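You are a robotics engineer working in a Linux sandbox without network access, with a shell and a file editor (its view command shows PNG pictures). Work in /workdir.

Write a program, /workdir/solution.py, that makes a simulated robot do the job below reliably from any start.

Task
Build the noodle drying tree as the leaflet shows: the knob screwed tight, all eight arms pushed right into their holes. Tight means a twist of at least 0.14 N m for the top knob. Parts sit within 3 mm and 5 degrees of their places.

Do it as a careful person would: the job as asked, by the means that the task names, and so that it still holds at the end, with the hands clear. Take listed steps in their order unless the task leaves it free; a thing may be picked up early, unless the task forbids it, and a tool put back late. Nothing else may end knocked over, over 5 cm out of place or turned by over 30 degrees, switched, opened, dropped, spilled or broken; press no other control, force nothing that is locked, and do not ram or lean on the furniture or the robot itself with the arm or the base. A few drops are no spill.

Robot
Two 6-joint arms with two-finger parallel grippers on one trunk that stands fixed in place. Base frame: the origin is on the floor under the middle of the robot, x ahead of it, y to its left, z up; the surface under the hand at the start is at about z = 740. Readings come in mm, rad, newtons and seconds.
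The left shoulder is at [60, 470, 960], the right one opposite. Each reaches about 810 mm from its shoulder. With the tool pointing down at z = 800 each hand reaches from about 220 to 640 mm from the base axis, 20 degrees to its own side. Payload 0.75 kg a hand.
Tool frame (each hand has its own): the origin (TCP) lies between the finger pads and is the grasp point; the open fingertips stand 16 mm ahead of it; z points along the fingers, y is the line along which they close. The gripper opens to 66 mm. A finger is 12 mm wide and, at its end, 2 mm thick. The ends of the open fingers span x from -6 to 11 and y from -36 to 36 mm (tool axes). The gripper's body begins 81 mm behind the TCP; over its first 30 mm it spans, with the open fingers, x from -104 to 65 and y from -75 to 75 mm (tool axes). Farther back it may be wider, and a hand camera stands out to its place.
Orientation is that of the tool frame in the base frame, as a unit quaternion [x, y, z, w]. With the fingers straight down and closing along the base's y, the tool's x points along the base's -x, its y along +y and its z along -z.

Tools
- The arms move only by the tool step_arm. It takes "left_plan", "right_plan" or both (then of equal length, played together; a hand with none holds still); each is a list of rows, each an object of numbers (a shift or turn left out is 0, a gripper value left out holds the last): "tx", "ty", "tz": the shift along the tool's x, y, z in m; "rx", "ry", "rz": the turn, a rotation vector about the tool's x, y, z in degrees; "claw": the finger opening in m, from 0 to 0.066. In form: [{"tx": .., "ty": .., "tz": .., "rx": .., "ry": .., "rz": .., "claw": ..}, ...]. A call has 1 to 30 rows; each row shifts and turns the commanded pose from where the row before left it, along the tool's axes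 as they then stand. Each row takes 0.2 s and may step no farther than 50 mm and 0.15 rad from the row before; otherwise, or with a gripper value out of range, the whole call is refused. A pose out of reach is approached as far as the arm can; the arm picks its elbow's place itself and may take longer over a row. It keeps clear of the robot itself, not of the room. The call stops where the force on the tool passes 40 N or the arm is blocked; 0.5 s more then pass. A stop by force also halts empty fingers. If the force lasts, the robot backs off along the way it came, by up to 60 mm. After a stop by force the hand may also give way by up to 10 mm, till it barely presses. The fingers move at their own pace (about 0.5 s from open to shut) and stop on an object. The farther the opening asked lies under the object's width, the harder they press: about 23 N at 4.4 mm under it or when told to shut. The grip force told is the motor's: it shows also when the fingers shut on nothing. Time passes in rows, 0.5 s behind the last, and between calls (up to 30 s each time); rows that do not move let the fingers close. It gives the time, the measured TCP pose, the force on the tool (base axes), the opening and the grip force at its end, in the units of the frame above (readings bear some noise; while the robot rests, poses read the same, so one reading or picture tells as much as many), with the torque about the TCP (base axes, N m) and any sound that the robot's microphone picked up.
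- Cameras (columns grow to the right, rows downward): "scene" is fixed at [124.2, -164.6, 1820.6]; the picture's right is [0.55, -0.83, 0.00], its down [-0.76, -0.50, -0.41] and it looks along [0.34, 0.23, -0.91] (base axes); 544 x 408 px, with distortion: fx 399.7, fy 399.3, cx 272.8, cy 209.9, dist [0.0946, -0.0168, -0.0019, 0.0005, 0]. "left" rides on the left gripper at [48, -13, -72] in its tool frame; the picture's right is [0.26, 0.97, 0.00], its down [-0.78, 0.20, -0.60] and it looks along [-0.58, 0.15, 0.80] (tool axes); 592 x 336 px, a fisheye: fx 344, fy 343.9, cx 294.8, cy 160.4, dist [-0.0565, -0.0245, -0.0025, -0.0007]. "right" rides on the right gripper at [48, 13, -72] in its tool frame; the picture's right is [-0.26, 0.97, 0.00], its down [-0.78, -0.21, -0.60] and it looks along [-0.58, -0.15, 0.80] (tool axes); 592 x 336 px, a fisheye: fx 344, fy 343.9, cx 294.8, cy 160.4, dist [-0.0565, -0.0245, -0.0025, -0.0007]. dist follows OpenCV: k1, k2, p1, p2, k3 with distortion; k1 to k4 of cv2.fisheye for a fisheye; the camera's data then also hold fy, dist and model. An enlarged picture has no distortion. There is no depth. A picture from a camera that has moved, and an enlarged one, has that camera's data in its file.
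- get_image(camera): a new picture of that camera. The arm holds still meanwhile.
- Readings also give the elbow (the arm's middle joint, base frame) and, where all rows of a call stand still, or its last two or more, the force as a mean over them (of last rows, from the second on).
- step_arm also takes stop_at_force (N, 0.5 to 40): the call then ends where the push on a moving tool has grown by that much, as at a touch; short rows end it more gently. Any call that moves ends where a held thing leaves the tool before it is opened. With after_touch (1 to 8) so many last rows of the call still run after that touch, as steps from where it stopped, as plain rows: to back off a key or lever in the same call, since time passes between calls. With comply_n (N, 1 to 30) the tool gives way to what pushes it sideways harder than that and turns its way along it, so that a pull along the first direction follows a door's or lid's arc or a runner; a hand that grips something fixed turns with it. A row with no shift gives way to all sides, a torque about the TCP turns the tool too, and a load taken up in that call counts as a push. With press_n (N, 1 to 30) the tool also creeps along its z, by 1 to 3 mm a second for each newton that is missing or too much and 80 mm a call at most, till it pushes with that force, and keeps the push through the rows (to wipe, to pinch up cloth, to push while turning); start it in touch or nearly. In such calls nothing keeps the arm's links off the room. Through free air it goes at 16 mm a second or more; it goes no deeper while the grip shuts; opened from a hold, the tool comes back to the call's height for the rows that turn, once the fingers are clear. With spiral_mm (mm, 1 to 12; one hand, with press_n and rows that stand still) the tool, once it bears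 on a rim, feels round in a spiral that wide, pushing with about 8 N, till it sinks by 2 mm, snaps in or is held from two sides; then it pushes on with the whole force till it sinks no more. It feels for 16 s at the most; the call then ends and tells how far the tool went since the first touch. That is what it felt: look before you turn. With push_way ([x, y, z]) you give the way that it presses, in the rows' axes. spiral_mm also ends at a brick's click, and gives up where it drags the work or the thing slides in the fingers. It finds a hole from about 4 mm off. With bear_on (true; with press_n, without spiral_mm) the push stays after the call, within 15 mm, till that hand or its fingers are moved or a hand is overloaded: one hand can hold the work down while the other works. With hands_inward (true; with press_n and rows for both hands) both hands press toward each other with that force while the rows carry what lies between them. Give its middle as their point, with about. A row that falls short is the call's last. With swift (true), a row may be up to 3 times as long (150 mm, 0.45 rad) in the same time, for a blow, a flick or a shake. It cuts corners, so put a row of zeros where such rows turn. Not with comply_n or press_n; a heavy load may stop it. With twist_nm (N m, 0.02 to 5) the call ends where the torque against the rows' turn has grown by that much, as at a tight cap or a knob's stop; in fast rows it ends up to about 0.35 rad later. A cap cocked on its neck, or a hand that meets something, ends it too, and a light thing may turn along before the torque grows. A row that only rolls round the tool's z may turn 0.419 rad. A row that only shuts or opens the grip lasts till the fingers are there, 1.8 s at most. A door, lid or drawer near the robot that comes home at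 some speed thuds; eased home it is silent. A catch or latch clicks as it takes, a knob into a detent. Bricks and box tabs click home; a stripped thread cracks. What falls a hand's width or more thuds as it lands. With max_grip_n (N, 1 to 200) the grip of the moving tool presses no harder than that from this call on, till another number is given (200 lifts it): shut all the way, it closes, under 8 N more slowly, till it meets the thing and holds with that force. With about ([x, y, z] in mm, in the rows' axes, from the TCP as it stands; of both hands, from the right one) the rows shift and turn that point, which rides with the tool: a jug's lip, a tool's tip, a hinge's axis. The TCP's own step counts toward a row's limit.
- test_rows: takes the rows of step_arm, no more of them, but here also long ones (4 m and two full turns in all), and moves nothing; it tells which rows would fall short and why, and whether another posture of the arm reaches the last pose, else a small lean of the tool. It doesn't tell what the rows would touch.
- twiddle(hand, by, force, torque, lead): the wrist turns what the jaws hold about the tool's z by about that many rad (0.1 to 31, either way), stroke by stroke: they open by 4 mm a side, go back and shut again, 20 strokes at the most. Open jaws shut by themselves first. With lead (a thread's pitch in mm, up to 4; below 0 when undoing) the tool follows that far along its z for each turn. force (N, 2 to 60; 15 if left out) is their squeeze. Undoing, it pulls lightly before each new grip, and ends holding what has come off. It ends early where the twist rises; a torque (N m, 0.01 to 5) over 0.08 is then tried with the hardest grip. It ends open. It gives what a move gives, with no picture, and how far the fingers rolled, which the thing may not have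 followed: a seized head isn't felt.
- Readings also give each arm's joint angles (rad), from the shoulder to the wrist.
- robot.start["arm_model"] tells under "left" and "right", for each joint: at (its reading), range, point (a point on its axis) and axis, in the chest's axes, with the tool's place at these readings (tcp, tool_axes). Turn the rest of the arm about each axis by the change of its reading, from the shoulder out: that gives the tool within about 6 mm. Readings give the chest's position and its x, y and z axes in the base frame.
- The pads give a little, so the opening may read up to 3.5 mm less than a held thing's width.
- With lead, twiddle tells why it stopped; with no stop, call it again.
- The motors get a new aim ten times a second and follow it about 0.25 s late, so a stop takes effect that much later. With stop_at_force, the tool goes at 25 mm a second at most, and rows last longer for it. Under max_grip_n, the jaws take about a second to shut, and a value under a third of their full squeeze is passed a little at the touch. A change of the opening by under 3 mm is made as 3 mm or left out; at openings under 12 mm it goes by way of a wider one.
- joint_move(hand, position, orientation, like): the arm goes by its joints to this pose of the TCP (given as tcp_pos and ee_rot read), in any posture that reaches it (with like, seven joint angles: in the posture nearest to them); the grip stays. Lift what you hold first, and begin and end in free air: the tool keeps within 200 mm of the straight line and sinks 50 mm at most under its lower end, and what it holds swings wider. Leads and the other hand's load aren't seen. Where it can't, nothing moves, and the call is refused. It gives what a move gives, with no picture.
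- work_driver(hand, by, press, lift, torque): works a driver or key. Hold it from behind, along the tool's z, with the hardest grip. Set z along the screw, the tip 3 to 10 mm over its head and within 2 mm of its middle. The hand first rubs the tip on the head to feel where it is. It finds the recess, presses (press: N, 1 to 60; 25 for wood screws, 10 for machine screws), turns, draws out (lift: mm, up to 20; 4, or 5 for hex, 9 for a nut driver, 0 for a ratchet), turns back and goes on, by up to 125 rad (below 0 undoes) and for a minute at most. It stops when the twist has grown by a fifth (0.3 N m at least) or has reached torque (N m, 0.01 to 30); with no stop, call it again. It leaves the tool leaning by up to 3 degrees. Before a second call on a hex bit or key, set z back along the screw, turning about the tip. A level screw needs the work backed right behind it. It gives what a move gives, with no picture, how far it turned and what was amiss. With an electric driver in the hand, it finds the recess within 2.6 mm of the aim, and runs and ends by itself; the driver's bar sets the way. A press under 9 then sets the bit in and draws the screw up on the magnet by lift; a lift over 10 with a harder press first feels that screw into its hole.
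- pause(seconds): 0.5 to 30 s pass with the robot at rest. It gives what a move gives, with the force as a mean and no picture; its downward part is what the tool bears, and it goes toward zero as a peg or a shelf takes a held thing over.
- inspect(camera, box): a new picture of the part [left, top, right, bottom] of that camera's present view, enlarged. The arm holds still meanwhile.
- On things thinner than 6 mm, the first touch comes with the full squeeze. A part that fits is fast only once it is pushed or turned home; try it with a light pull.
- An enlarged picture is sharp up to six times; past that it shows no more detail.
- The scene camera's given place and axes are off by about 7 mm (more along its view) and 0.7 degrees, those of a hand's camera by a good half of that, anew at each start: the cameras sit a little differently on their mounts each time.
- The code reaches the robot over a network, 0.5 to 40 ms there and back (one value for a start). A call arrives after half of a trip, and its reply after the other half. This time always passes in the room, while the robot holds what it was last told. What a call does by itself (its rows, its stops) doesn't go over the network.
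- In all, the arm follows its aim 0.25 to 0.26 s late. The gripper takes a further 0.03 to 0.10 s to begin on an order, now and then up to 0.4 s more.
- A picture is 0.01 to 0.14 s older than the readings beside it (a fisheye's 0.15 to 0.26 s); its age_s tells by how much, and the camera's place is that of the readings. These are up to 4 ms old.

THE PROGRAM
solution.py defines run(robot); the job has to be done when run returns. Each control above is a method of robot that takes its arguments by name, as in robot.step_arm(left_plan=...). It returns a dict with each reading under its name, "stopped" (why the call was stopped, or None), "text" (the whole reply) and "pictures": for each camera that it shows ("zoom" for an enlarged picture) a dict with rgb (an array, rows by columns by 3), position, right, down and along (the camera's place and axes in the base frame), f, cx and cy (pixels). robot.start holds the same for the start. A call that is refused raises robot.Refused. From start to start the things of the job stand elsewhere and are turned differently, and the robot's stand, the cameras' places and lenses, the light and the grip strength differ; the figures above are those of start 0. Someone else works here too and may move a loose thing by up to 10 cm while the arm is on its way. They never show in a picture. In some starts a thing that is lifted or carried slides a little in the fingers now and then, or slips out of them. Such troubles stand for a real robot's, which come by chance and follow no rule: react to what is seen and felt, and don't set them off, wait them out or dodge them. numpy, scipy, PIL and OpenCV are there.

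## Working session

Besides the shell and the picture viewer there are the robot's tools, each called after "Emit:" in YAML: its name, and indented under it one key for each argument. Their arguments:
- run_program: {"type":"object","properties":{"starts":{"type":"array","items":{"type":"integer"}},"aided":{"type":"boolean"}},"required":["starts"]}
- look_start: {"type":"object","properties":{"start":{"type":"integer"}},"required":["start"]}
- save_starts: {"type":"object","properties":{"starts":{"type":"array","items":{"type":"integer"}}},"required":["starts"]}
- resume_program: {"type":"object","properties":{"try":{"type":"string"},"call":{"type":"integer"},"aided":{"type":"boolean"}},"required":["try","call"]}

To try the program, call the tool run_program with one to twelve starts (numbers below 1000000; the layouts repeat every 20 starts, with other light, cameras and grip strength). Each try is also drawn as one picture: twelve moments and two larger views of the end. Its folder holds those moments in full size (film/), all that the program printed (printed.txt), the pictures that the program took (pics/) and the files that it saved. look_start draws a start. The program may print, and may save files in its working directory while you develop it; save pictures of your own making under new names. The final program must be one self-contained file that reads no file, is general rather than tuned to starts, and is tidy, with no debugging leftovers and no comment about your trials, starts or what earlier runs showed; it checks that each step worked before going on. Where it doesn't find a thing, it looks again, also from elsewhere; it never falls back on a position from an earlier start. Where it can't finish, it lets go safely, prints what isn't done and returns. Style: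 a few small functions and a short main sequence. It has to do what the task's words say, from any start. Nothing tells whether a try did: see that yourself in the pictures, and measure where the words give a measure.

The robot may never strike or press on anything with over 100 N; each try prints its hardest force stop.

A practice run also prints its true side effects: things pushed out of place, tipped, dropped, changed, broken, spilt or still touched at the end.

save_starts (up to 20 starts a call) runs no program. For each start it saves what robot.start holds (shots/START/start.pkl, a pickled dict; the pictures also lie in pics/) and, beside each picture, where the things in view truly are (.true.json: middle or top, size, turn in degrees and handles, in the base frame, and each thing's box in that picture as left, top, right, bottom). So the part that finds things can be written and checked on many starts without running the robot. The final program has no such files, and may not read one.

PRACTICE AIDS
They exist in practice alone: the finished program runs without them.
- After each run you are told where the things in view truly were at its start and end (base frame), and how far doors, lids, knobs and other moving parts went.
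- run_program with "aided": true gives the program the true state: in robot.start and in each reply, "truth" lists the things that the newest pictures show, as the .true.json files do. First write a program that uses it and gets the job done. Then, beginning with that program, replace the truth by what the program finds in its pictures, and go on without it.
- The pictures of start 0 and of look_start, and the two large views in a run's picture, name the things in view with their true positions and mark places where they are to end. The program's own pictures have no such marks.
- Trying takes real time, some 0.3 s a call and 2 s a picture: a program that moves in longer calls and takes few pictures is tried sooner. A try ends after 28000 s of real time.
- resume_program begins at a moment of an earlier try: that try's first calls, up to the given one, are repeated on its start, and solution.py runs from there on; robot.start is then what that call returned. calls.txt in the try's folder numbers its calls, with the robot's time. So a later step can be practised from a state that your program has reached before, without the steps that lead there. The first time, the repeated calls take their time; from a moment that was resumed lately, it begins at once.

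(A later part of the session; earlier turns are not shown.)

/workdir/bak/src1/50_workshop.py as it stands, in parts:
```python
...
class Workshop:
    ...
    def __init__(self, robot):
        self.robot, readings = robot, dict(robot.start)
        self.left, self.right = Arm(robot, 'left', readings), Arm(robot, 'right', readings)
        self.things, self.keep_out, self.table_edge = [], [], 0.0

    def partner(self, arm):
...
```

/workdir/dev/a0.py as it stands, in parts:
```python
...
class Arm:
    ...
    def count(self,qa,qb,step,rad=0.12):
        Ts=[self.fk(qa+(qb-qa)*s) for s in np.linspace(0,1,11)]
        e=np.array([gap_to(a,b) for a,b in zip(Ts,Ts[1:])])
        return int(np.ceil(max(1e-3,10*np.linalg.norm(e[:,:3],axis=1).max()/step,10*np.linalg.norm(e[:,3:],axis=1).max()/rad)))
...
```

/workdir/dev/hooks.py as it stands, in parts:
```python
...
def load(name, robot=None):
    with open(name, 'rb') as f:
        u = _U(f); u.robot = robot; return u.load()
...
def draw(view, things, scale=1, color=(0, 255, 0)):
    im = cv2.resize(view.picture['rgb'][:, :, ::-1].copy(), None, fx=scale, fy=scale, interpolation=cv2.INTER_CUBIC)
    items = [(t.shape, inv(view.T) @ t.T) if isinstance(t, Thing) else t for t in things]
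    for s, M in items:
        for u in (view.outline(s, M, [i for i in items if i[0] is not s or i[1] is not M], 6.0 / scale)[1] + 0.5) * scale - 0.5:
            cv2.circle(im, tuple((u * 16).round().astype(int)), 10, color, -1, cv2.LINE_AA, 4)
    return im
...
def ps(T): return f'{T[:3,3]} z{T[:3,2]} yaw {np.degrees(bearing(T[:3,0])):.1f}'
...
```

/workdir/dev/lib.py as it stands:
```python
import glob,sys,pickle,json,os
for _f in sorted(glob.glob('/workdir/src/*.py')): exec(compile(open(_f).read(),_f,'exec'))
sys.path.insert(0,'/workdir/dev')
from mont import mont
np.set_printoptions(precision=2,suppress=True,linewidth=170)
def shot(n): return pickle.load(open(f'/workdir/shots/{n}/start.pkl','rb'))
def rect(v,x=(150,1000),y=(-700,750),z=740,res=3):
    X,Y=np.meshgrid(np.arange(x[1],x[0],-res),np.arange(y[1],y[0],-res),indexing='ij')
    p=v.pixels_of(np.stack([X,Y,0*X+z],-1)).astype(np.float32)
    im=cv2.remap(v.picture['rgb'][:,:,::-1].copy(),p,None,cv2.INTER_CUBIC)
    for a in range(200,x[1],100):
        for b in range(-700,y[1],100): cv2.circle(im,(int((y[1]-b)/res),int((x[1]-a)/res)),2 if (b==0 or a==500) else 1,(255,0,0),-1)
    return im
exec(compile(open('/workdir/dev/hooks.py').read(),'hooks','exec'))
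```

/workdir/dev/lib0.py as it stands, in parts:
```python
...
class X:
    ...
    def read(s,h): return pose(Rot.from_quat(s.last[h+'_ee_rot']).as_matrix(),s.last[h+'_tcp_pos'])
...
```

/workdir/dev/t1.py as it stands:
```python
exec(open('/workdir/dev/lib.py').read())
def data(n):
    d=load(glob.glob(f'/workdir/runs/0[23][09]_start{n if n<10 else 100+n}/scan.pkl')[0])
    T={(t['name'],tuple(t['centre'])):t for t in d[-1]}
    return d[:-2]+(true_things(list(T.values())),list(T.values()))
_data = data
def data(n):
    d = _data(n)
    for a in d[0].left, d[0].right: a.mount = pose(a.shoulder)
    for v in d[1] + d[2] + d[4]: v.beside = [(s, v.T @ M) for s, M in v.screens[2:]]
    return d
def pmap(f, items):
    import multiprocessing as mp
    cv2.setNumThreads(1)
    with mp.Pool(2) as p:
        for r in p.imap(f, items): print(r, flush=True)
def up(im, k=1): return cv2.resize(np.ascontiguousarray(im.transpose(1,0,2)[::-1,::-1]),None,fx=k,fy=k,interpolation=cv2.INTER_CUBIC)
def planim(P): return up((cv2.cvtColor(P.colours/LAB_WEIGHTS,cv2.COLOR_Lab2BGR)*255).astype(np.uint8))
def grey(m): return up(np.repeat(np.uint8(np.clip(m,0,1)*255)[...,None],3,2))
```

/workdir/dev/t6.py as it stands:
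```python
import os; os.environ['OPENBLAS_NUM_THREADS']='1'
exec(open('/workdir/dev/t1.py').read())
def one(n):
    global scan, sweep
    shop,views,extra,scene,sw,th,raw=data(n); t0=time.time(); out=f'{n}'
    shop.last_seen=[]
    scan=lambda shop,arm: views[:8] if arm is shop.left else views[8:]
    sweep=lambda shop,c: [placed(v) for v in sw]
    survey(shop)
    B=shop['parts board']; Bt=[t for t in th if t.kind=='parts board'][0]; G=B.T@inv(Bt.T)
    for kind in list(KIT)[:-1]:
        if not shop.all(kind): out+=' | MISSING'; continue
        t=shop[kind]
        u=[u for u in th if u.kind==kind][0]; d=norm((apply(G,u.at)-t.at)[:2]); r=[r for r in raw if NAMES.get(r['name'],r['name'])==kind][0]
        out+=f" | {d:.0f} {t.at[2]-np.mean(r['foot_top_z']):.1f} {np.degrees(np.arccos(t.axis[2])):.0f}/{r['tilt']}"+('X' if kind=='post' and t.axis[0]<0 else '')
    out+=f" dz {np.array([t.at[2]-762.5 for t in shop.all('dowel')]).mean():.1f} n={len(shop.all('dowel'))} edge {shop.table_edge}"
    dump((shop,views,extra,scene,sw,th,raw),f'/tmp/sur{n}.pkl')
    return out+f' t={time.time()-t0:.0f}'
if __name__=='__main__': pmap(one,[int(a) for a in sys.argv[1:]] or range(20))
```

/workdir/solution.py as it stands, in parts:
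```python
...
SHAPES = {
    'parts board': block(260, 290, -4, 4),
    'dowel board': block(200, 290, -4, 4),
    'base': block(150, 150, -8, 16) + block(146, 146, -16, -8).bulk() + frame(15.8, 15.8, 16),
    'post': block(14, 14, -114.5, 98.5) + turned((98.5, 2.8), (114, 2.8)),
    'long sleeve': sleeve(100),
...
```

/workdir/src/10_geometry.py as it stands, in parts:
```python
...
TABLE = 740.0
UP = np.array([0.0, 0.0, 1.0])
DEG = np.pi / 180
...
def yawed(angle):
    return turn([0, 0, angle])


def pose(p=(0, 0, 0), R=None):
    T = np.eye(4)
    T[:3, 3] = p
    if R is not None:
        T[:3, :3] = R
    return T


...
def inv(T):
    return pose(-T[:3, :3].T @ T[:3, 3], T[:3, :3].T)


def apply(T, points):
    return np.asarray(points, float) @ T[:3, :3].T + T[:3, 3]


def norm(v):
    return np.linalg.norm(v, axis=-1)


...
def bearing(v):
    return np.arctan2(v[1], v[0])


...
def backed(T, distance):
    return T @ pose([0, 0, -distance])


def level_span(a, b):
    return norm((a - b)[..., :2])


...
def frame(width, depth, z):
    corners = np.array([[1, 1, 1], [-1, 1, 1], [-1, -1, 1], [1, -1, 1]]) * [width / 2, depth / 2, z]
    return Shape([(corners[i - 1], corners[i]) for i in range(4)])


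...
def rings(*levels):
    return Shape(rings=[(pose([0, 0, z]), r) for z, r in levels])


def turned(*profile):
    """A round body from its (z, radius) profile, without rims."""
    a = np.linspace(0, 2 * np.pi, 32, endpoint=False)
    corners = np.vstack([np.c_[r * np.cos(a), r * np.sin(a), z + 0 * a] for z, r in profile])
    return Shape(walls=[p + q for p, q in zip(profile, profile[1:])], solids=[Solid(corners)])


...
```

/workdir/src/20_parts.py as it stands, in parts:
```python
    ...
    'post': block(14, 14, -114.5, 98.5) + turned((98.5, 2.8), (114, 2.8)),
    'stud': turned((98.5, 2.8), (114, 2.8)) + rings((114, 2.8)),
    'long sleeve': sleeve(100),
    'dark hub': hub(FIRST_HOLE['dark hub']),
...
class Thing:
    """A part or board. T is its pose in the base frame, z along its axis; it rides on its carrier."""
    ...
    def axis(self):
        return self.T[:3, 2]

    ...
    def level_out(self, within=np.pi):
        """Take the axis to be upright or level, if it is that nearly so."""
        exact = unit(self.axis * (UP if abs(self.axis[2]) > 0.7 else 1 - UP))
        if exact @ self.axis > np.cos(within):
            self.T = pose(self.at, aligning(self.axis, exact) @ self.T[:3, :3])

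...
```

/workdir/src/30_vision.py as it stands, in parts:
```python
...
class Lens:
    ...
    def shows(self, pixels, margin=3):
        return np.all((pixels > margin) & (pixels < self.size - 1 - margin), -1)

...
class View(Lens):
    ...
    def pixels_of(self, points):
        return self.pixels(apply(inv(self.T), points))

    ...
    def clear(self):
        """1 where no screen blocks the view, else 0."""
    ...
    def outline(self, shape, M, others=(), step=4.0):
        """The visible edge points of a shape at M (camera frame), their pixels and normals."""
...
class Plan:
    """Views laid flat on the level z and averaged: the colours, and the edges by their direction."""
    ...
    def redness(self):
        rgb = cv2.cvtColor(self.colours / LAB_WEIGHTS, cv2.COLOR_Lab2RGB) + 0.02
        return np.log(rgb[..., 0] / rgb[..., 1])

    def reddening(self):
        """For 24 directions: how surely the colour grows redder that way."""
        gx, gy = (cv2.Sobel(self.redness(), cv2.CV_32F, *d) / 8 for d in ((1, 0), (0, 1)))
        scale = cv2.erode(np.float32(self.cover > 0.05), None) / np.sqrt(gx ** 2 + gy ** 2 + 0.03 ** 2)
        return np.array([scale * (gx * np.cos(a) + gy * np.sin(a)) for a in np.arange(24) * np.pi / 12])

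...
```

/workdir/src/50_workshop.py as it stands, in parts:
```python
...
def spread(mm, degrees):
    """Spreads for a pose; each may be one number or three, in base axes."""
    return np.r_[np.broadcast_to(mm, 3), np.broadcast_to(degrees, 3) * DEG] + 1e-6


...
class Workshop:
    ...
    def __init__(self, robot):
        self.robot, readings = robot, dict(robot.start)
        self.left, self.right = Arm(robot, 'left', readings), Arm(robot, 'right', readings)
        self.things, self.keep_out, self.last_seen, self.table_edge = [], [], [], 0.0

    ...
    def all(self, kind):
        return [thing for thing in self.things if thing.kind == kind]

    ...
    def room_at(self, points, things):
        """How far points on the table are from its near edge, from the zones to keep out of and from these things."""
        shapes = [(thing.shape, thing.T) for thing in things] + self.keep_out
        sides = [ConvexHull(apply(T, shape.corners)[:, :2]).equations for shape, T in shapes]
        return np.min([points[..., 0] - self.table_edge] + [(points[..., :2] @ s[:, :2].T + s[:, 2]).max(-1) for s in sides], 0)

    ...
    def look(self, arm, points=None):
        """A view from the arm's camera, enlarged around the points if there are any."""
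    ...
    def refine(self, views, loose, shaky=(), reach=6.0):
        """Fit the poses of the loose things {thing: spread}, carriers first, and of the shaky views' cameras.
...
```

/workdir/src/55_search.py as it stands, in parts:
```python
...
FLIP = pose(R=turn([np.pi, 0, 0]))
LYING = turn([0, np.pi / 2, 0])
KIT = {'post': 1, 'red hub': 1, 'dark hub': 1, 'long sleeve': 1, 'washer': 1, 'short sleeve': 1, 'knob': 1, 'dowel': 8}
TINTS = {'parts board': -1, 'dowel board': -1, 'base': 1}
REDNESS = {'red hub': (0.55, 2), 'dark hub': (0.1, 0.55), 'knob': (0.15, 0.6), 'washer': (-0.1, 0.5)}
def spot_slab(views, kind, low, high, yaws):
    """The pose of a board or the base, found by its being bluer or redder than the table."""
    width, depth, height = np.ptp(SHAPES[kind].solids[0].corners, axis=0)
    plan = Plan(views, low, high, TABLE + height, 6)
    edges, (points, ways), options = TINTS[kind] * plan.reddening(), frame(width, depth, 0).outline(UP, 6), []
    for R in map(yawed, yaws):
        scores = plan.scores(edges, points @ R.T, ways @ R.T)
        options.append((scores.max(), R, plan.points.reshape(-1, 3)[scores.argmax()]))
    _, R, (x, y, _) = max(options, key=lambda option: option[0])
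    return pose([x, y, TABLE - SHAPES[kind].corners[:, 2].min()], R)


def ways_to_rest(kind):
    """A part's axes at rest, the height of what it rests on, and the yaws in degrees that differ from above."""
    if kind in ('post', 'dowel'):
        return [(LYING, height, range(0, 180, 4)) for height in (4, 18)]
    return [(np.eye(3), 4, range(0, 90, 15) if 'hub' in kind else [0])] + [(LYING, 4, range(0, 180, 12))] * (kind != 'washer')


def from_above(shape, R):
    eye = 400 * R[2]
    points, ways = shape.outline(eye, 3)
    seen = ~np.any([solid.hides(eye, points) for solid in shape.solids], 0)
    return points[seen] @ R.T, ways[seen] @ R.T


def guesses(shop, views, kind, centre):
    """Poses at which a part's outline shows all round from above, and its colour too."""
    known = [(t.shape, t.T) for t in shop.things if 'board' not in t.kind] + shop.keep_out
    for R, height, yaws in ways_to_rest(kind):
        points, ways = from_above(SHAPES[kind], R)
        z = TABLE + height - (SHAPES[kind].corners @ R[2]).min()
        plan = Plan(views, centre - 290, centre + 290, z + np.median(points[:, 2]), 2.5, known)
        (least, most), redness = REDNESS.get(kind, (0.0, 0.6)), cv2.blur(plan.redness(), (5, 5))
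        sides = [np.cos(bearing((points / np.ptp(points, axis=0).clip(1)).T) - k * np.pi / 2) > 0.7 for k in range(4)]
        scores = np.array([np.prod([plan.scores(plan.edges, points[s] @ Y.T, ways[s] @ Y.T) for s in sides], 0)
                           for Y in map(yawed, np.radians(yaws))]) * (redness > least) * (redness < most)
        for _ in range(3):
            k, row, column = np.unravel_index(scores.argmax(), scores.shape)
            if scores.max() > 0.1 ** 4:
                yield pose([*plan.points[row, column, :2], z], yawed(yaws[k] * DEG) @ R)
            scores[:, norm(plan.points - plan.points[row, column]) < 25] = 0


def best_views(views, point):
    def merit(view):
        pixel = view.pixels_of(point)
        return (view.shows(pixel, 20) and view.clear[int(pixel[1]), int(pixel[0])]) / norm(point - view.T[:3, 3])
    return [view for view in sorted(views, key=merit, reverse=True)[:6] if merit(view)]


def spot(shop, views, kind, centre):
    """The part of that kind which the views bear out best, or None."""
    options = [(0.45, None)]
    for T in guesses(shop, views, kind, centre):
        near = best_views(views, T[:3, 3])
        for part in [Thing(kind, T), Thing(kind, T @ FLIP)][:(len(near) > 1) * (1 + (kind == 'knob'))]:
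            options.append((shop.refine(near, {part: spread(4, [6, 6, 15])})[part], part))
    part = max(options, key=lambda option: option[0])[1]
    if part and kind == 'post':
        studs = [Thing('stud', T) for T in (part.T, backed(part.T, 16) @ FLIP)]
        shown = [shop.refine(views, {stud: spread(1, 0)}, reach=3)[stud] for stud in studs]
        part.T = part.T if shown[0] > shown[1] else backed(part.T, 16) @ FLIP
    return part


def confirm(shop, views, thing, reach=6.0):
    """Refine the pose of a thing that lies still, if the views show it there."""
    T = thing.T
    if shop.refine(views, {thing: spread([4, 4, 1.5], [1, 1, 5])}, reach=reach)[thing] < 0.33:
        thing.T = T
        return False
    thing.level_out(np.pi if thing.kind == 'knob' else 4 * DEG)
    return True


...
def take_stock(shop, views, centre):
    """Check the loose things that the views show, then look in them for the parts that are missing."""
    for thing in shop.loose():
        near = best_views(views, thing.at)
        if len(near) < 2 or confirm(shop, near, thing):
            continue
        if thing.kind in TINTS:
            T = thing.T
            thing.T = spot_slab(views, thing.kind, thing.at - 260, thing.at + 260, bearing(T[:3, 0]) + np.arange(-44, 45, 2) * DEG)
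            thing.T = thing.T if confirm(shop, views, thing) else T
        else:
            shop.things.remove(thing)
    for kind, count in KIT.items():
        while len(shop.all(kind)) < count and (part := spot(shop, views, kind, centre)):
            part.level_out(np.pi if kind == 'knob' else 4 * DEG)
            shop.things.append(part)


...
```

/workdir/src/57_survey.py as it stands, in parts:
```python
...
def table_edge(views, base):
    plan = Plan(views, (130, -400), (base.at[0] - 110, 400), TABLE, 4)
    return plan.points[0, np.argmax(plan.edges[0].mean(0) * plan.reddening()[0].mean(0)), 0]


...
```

View /tmp/a.png

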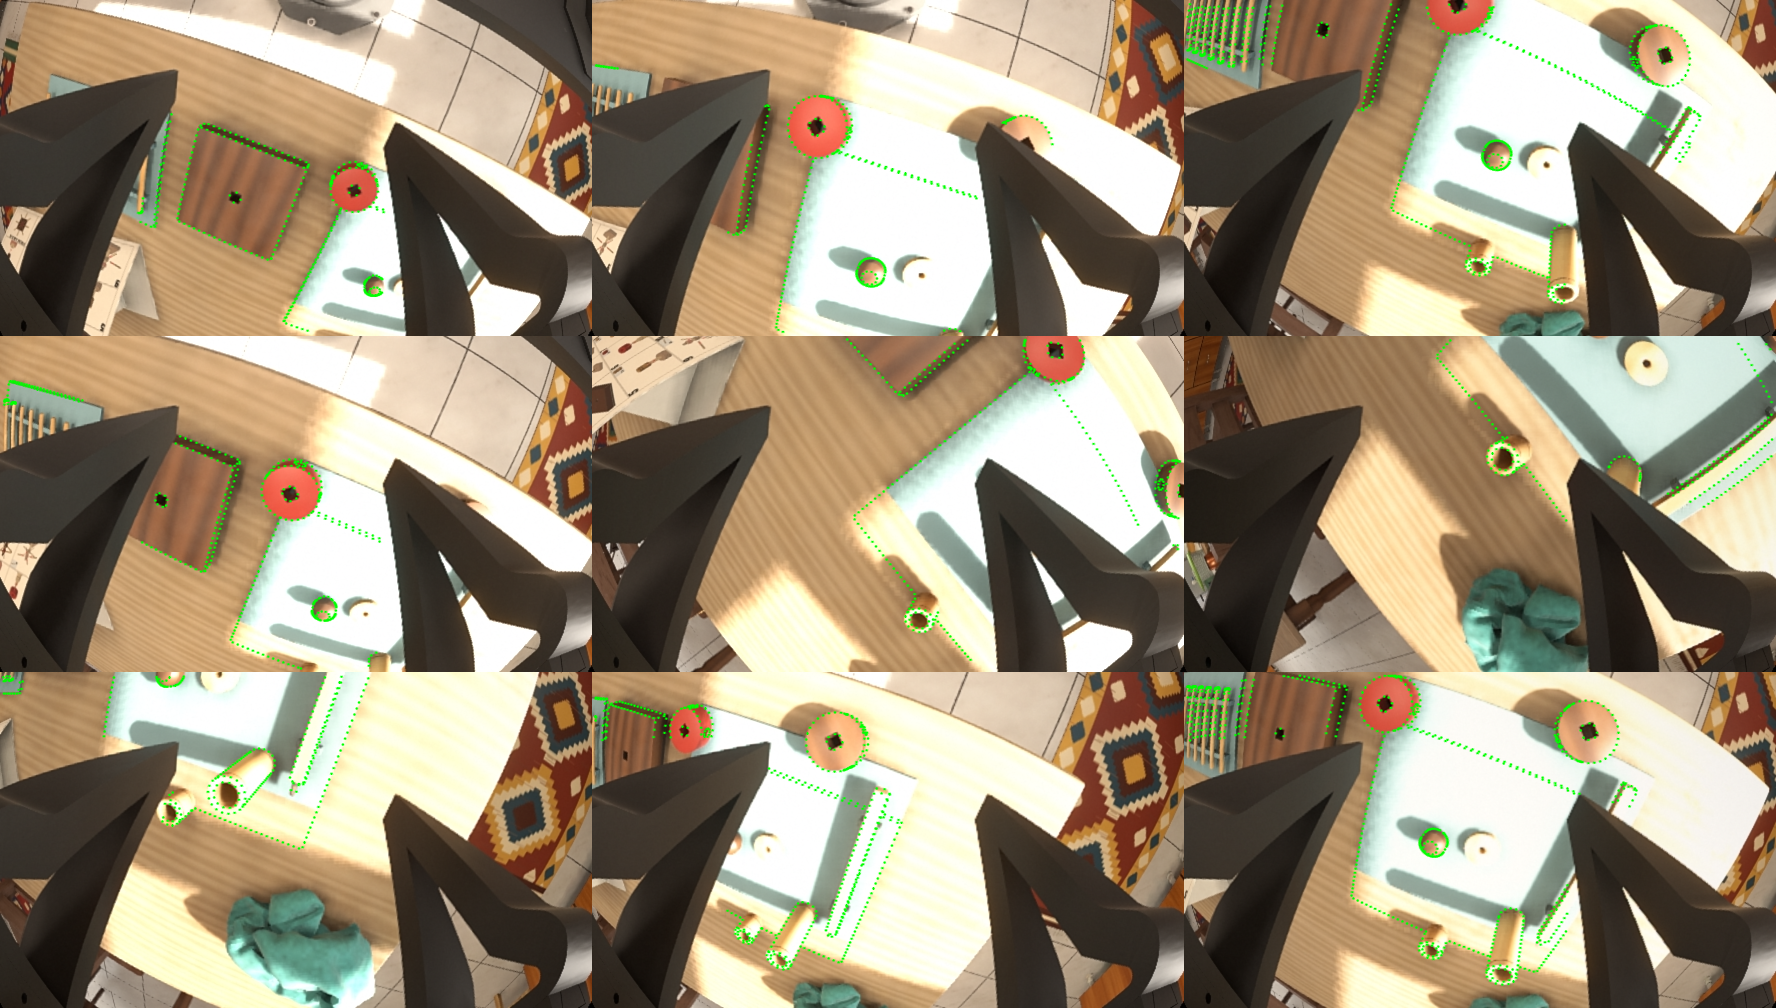

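```bash
cd /workdir; python3 - <<'E'
def sub(f,a,b,n=1):
    s=open(f).read(); assert s.count(a)>=1,(f,a); open(f,'w').write(s.replace(a,b) if n==0 else s.replace(a,b,n))
f='src/30_vision.py'
sub(f,'''    def reddening(self):
        """For 24 directions: how surely the colour grows redder that way."""
        gx, gy = (cv2.Sobel(self.redness(), cv2''','''    def reddening(self, most):
        """For 24 directions: how surely the colour grows redder that way, up to a redness of most."""
        gx, gy = (cv2.Sobel(self.redness().clip(max=most), cv2''')
f='src/55_search.py'
sub(f,"TINTS = {'parts board': -1, 'dowel board': -1, 'base': 1}","SLABS = 'parts board', 'dowel board', 'base'")
sub(f,"    edges, (points, ways), options = TINTS[kind] * plan.reddening(), frame(width, depth, 0).outline(UP, 6), []\n","    edges = plan.reddening(1.0) if kind == 'base' else -plan.reddening(0.08)\n    (points, ways), options = frame(width, depth, 0).outline(UP, 6), []\n")
sub(f,"if thing.kind in TINTS:","if thing.kind in SLABS:")
sub(f,"return [(LYING, height, range(0, 180, 4)) for height in (4, 18)]","return [(LYING, height, range(0, 360 if kind == 'post' else 180, 3)) for height in (4, 18)]")
s=open(f).read(); i,j=s.index('def guesses'),s.index('def best_views')
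s=s[:i]+'''def guesses(shop, views, kind, centre, radius):
    """Poses at which a part's outline shows all round from above, and its colour too."""
    known = [(t.shape, t.T) for t in shop.things if 'board' not in t.kind]
    for R, height, yaws in ways_to_rest(kind):
        points, ways = from_above(SHAPES[kind], R)
        z, rim = TABLE + height - (SHAPES[kind].corners @ R[2]).min(), radius + norm(points).max()
        plan = Plan(views, centre - rim, centre + rim, z + np.median(points[:, 2]), 2.5, known)
        (least, most), redness = REDNESS.get(kind, (0.0, 0.6)), cv2.blur(plan.redness(), (5, 5))
        possible = (redness > least) & (redness < most) & (shop.room_at(plan.points, []) > 0)
        for point in shop.ruled_out.get(kind, []):
            possible &= level_span(plan.points, point) > 15
        sides = [np.cos(bearing((points / np.ptp(points, axis=0).clip(1)).T) - k * np.pi / 2) > 0.7 for k in range(4)]
        scores = possible * np.array([np.prod([plan.scores(plan.edges, points[s] @ Y.T, ways[s] @ Y.T) for s in sides], 0)
                                      for Y in map(yawed, np.radians(yaws))])
        for _ in range(3):
            k, row, column = np.unravel_index(scores.argmax(), scores.shape)
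            if scores.max() > 0.1 ** 4:
                yield pose([*plan.points[row, column, :2], z], yawed(yaws[k] * DEG) @ R)
            scores[:, norm(plan.points - plan.points[row, column]) < 25] = 0


'''+s[j:]
i,j=s.index('def spot('),s.index('def confirm')
s=s[:i]+'''def best_fit(shop, views, kind, poses, least):
    """A part at the one of these poses that the views bear out best, or None."""
    options = [(least, None)]
    for T in poses:
        part, near = Thing(kind, T), best_views(views, T[:3, 3])
        if len(near) > 1:
            options.append((shop.refine(near, {part: spread(4, [6, 6, 15])})[part], part))
    return max(options, key=lambda option: option[0])[1]


def spot(shop, views, kind, centre, radius, least):
    """A part of that kind near the centre, or None. The knob's and the post's ends take a second look."""
    part = best_fit(shop, views, kind, guesses(shop, views, kind, centre, radius), least)
    if part and kind == 'knob':
        axes = [np.eye(3), FLIP[:3, :3]] + [yawed(k * np.pi / 5) @ LYING for k in range(10)]
        part = best_fit(shop, views, kind, [pose(part.at, R) for R in axes], 0)
    if part and kind == 'post':
        studs = [Thing('stud', T) for T in (part.T, backed(part.T, 16) @ FLIP)]
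        shown = [shop.refine(views, {stud: spread(1, 0)}, reach=3)[stud] for stud in studs]
        print('   stud', shown)
        part.T = part.T if shown[0] > shown[1] else backed(part.T, 16) @ FLIP
    if part:
        part.level_out(np.pi if kind == 'knob' else 4 * DEG)
        shop.things.append(part)
    return part


'''+s[j:]
s=s.replace('''        while len(shop.all(kind)) < count and (part := spot(shop, views, kind, centre)):
            part.level_out(np.pi if kind == 'knob' else 4 * DEG)
            shop.things.append(part)
''','''        for _ in range(count - len(shop.all(kind))):
            spot(shop, views, kind, centre, 270, 0.4)
''')
open(f,'w').write(s)
sub('src/57_survey.py',"plan.reddening()[0]","plan.reddening(1.0)[0]")
sub('src/50_workshop.py',"self.things, self.keep_out, self.last_seen, self.table_edge = [], [], [], 0.0","self.things, self.keep_out, self.table_edge = [], [], 0.0\n        self.last_seen, self.ruled_out = [], {}")
sub('dev/t6.py',"shop.last_seen=[]","shop.last_seen=[]; shop.ruled_out={}")
sub('dev/t6.py',"np.arccos(t.axis[2])","np.arccos(t.axis[2].clip(-1,1))")
E
python3 dev/t6.py | sed 's/np.float64//g' | sed -E 's/(\.[0-9]{2})[0-9]+/\1/g' | tr '\n' ' ' | sed 's/ t=[0-9]* /\n/g' | tr -s ' '
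```

```text
0 | 29 1.7 90/90 | 1 0.6 11/12 | 0 1.0 9/10 | 0 1.4 0/0 | 0 0.1 5/0 | 113 11.1 90/90 | 0 1.2 0/0 dz 0.8 n=8 edge 326.0
1 | 6 -0.4 90/90X | 1 -0.4 0/0 | 1 -0.3 0/0 | 0 0.8 0/0 | 1 -1.5 7/0 | 1 -0.1 0/0 | 0 -0.4 90/90 dz 0.5 n=8 edge 282.0
2 | 2 -0.6 90/90X | 0 -0.7 0/0 | 0 -0.5 0/0 | 0 1.3 0/0 | 0 -0.5 0/0 | 1 0.7 0/0 | 0 1.1 0/0 dz 0.7 n=8 edge 234.0
3 | 1 0.7 90/90 | 1 -0.3 0/0 | 0 -0.0 0/0 | 0 1.6 0/0 | 1 0.7 0/0 | 0 0.9 0/0 | 1 0.7 0/0 dz -0.3 n=8 edge 222.0
4 | 42 1.8 90/90X | 0 -0.4 0/0 | 0 -0.8 0/0 | 0 1.6 0/0 | 0 1.0 0/0 | 1 0.6 0/0 | 0 1.5 0/0 dz -0.4 n=7 edge 230.0
5 | 4 0.5 90/90X | 1 -0.8 0/0 | 2 0.1 0/0 | 2 0.2 0/0 | 1 -0.3 0/0 | 2 0.7 0/0 | 2 1.3 0/0 dz 0.2 n=8 edge 278.0
6 | 0 -0.2 90/90 | 1 -0.9 0/0 | 1 -0.8 0/0 | 1 0.2 0/0 | 1 -2.0 8/0 | 3 -2.2 90/90 | 0 0.6 0/0 dz 1.3 n=8 edge 282.0
7 | 3 -0.1 90/90X | 2 -0.7 16/15 | 2 -0.5 0/0 | 0 -0.2 0/0 | 1 -0.4 0/0 | 2 1.1 0/0 | 1 0.4 0/0 dz 0.2 n=8 edge 282.0
8 | 3 -0.0 90/90X | 2 0.1 0/0 | 2 -0.4 0/0 | 1 0.5 0/0 | 1 -1.7 7/0 | 2 -1.5 0/0 | 3 1.2 0/0 dz -0.0 n=8 edge 286.0
9 | 1 0.8 90/90 | 1 -0.2 15/14 | 0 -0.6 0/0 | 0 0.5 0/0 | 0 -0.1 0/0 | 1 0.4 17/18 | 1 0.9 0/0 dz -0.4 n=8 edge 234.0
10 | 1 0.4 90/90 | 1 0.3 12/11 | 1 -0.0 0/0 | 1 1.3 0/0 | 1 0.3 0/0 | 2 -0.7 0/0 | 1 1.0 0/0 dz 0.8 n=8 edge 234.0
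11 | 3 0.7 90/90X | 2 0.2 0/0 | 2 -0.6 0/0 | 1 0.6 0/0 | 2 0.5 0/0 | 3 -0.3 0/0 | 2 0.6 0/0 dz 1.1 n=8 edge 182.0
12 | 210 -4.0 90/90X | 1 -0.0 0/0 | 1 0.1 0/0 | 0 1.4 0/0 | 1 0.4 0/0 | 2 0.9 0/0 | 2 0.8 0/0 dz 0.9 n=8 edge 278.0
13 | 6 -0.1 90/90X | 1 -0.1 0/0 | 1 0.4 0/0 | 2 2.1 0/0 | 1 0.6 0/0 | 1 1.2 0/0 | 1 0.6 0/0 dz 0.7 n=8 edge 282.0
14 | 24 0.9 90/90 | 1 -0.3 0/0 | 1 0.5 10/11 | 1 1.0 0/0 | 1 0.8 0/0 | 2 1.7 0/0 | 1 1.0 0/0 dz 0.4 n=8 edge 278.0
15 | 28 0.5 90/90 | 1 -0.6 0/0 | 1 -0.0 0/0 | 1 1.1 0/0 | 1 1.2 12/12 | 2 0.8 0/0 | 1 1.0 0/0 dz 0.8 n=8 edge 226.0
16 | 15 1.0 90/90 | 1 0.4 0/0 | 0 0.8 0/0 | 0 1.2 0/0 | 0 0.3 0/0 | 1 0.7 0/0 | 0 0.0 90/90 dz 0.4 n=8 edge 282.0
17 | 6 2.3 90/90X | 1 -0.0 0/0 | 1 1.2 11/12 | 1 1.4 0/0 | MISSING | 0 1.9 0/0 | 0 1.3 0/0 dz 0.9 n=8 edge 334.0
18 | 5 1.6 90/90X | 1 -0.7 0/0 | 2 0.2 0/0 | 1 0.9 0/0 | 1 0.3 17/16 | 1 0.9 0/0 | 1 1.8 0/0 dz 0.3 n=8 edge 270.0
19 | 28 0.8 90/90 | 0 -0.1 0/0 | 0 -0.6 0/0 | 0 0.6 0/0 | 0 0.3 0/0 | 1 -0.3 0/0 | 0 0.4 0/0 dz 0.6 n=8 edge 226.0
 stud [(0.34), (0.40)] stud [(0.14), (0.42)] stud [(0.14), (0.22)] stud [(0.12), (0.31)] stud [(0.49), (0.23)] stud [(0.33), (0.10)] stud [(0.33), (0.40)] stud [(0.11), (0.27)] stud [(0.28), (0.19)] stud [(0.15), (0.19)] 
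```

```bash
cd /workdir; cat > /tmp/b.py <<'E'
exec(open('/workdir/dev/t1.py').read())
rows=[]
for n in (0,1,2,4,5,7,8,11,13,14,17,19):
    shop,views,extra,scene,sw,th,raw=load(f'/tmp/sur{n}.pkl'); B=shop['parts board']; t=shop['post']
    T=B.T@pose([3,115,21],LYING)
    v=sw[-2]
    u,w=np.meshgrid(np.arange(-150,150,.4),np.arange(-25,25,.4))
    best=min(sw,key=lambda v:-v.clear[tuple(np.clip(v.pixels_of(apply(T,[[0,0,110],[0,0,-110],[0,0,0]])).astype(int),0,v.size-1)[:,::-1].T)].sum())
    P=apply(T,np.stack([0*u,w,u],-1)); im=cv2.remap(draw(best,[t],3),np.float32((best.pixels_of(P)+.5)*3-.5),None,cv2.INTER_CUBIC); cv2.putText(im,str(n),(5,20),0,.7,(0,0,255),2); rows.append(im)
cv2.imwrite('/tmp/a.png',np.hstack([np.vstack(rows[:6]),np.vstack(rows[6:])]))
E
python3 /tmp/b.py
```

```text
(no output)
```

View /tmp/a.png

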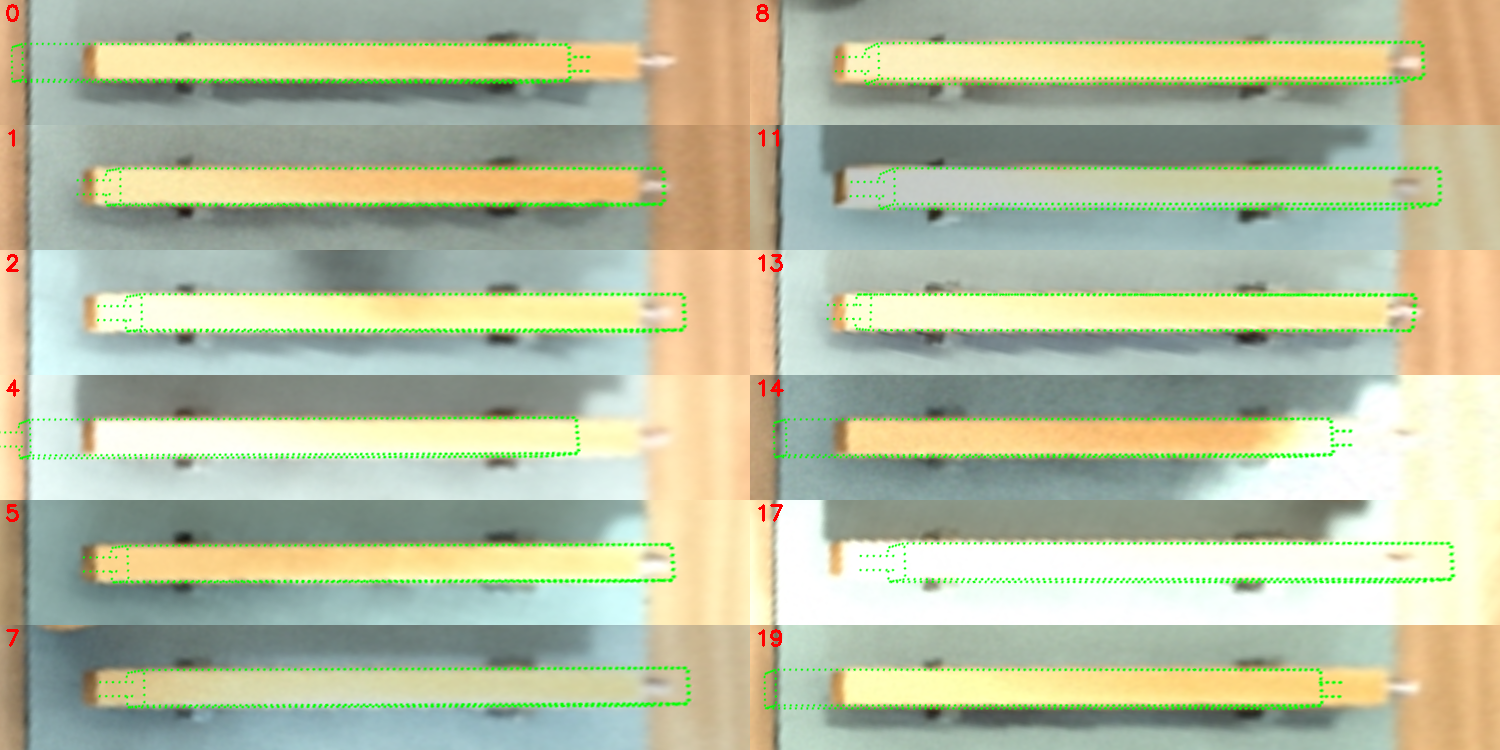

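```bash
cd /workdir; python3 - <<'E'
def sub(f,a,b,n=1):
    s=open(f).read(); assert s.count(a)>=1,(f,a); open(f,'w').write(s.replace(a,b) if n==0 else s.replace(a,b,n))
f='src/55_search.py'
s=open(f).read(); i,j=s.index("        studs = ["),s.index("    if part:\n")
s=s[:i]+"        part = best_fit(shop, views, kind, [backed(part.T, s) @ end for s in range(-48, 49, 8) for end in (np.eye(4), FLIP)], 0)\n"+s[j:]
s=s.replace("range(0, 360 if kind == 'post' else 180, 3)","range(0, 180, 3)")
open(f,'w').write(s)
sub('src/20_parts.py',"    'stud': turned((98.5, 2.8), (114, 2.8)) + rings((114, 2.8)),\n","")
E
python3 dev/t6.py | cut -d'|' -f1,2,7 | tr '\n' ';'
```

```text
0 | 17 1.6 90/90X | 0 1.3 90/90 ;1 | 0 -0.3 90/90 | 1 -0.1 0/0 ;2 | 0 -0.6 90/90 | 1 0.7 0/0 ;3 | 1 0.7 90/90 | 0 0.9 0/0 ;4 | 1 1.7 90/90 | 1 0.6 0/0 ;5 | 1 0.7 90/90 | 2 0.7 0/0 ;6 | 1 -0.7 90/90 | 3 -2.2 90/90 ;7 | 1 0.3 90/90 | 2 1.1 0/0 ;8 | 1 -0.3 90/90 | 2 -1.5 0/0 ;9 | 1 0.8 90/90 | 1 0.4 17/18 ;10 | 1 0.3 90/90 | 2 -0.7 0/0 ;11 | 1 0.4 90/90 | 3 -0.3 0/0 ;12 | 207 -28.3 90/90X | 2 0.9 0/0 ;13 | 0 0.3 90/90 | 1 1.2 0/0 ;14 | 0 1.1 90/90 | 2 1.7 0/0 ;15 | 1 0.6 90/90 | 2 0.8 0/0 ;16 | 1 0.8 90/90 | 1 0.7 0/0 ;17 | 21 -15.3 90/90 | 0 1.9 0/0 ;18 | 17 1.0 90/90X | 1 0.9 0/0 ;19 | 17 0.8 90/90X | 1 -0.3 0/0 ;
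```

```bash
cd /workdir; cat > /tmp/b.py <<'E'
exec(open('/workdir/dev/t1.py').read())
shop,views,extra,scene,sw,th,raw=load(f'/tmp/sur17.pkl'); B=shop['parts board']; u=[t for t in th if t.kind=='washer'][0]; Bt=[t for t in th if t.kind=='parts board'][0]; P=apply(B.T@inv(Bt.T),u.at)
row=[]
for v in scene+views[:8]+sw:
    px=v.pixels_of(P)
    if v.shows(px,10) and v.clear[int(px[1]),int(px[0])]: row.append(cv2.resize(cv2.getRectSubPix(v.picture['rgb'][:,:,::-1].copy(),(90,90),tuple(px)),(180,180)))
pl=Plan(views+sw,P-90,P+90,P[2]+4,2.5); row+=[cv2.resize(planim(pl),(180,180)),cv2.resize(grey(pl.edges.max(0)),(180,180))]
row+=[0*row[0]]*(len(row)%2); k=len(row)//2
cv2.imwrite('/tmp/a.png',np.vstack([np.hstack(row[:k]),np.hstack(row[k:])]))
for T in guesses(shop,views+sw,'washer',B.at+[45,0,0],270):
    p=Thing('washer',T); print(T[:3,3]-P,shop.refine(best_views(views+sw,T[:3,3]),{p:spread(4,[6,6,15])}))
print(pl.redness()[34:38,34:38], ps(shop['knob'].T), P)
E
python3 /tmp/b.py
```

```text
[ -0.02 -10.83  -4.61] {<__main__.Thing object at 0x7fd1f44c1da0>: np.float64(0.4363090594945386)}
[242.48 216.67  -4.61] {<__main__.Thing object at 0x7fd1f44c1e10>: np.float64(0.3078394267786466)}
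[ 149.98 -108.33   -4.61] {<__main__.Thing object at 0x7fd1f44c1da0>: np.float64(0.23646468498111797)}
[[0.02 0.03 0.03 0.03]
 [0.04 0.07 0.09 0.06]
 [0.05 0.11 0.14 0.1 ]
 [0.05 0.09 0.12 0.1 ]] [577.41 307.15 763.84] z[-0. -0.  1.] yaw -0.1 [567.7  360.5  753.11]
```

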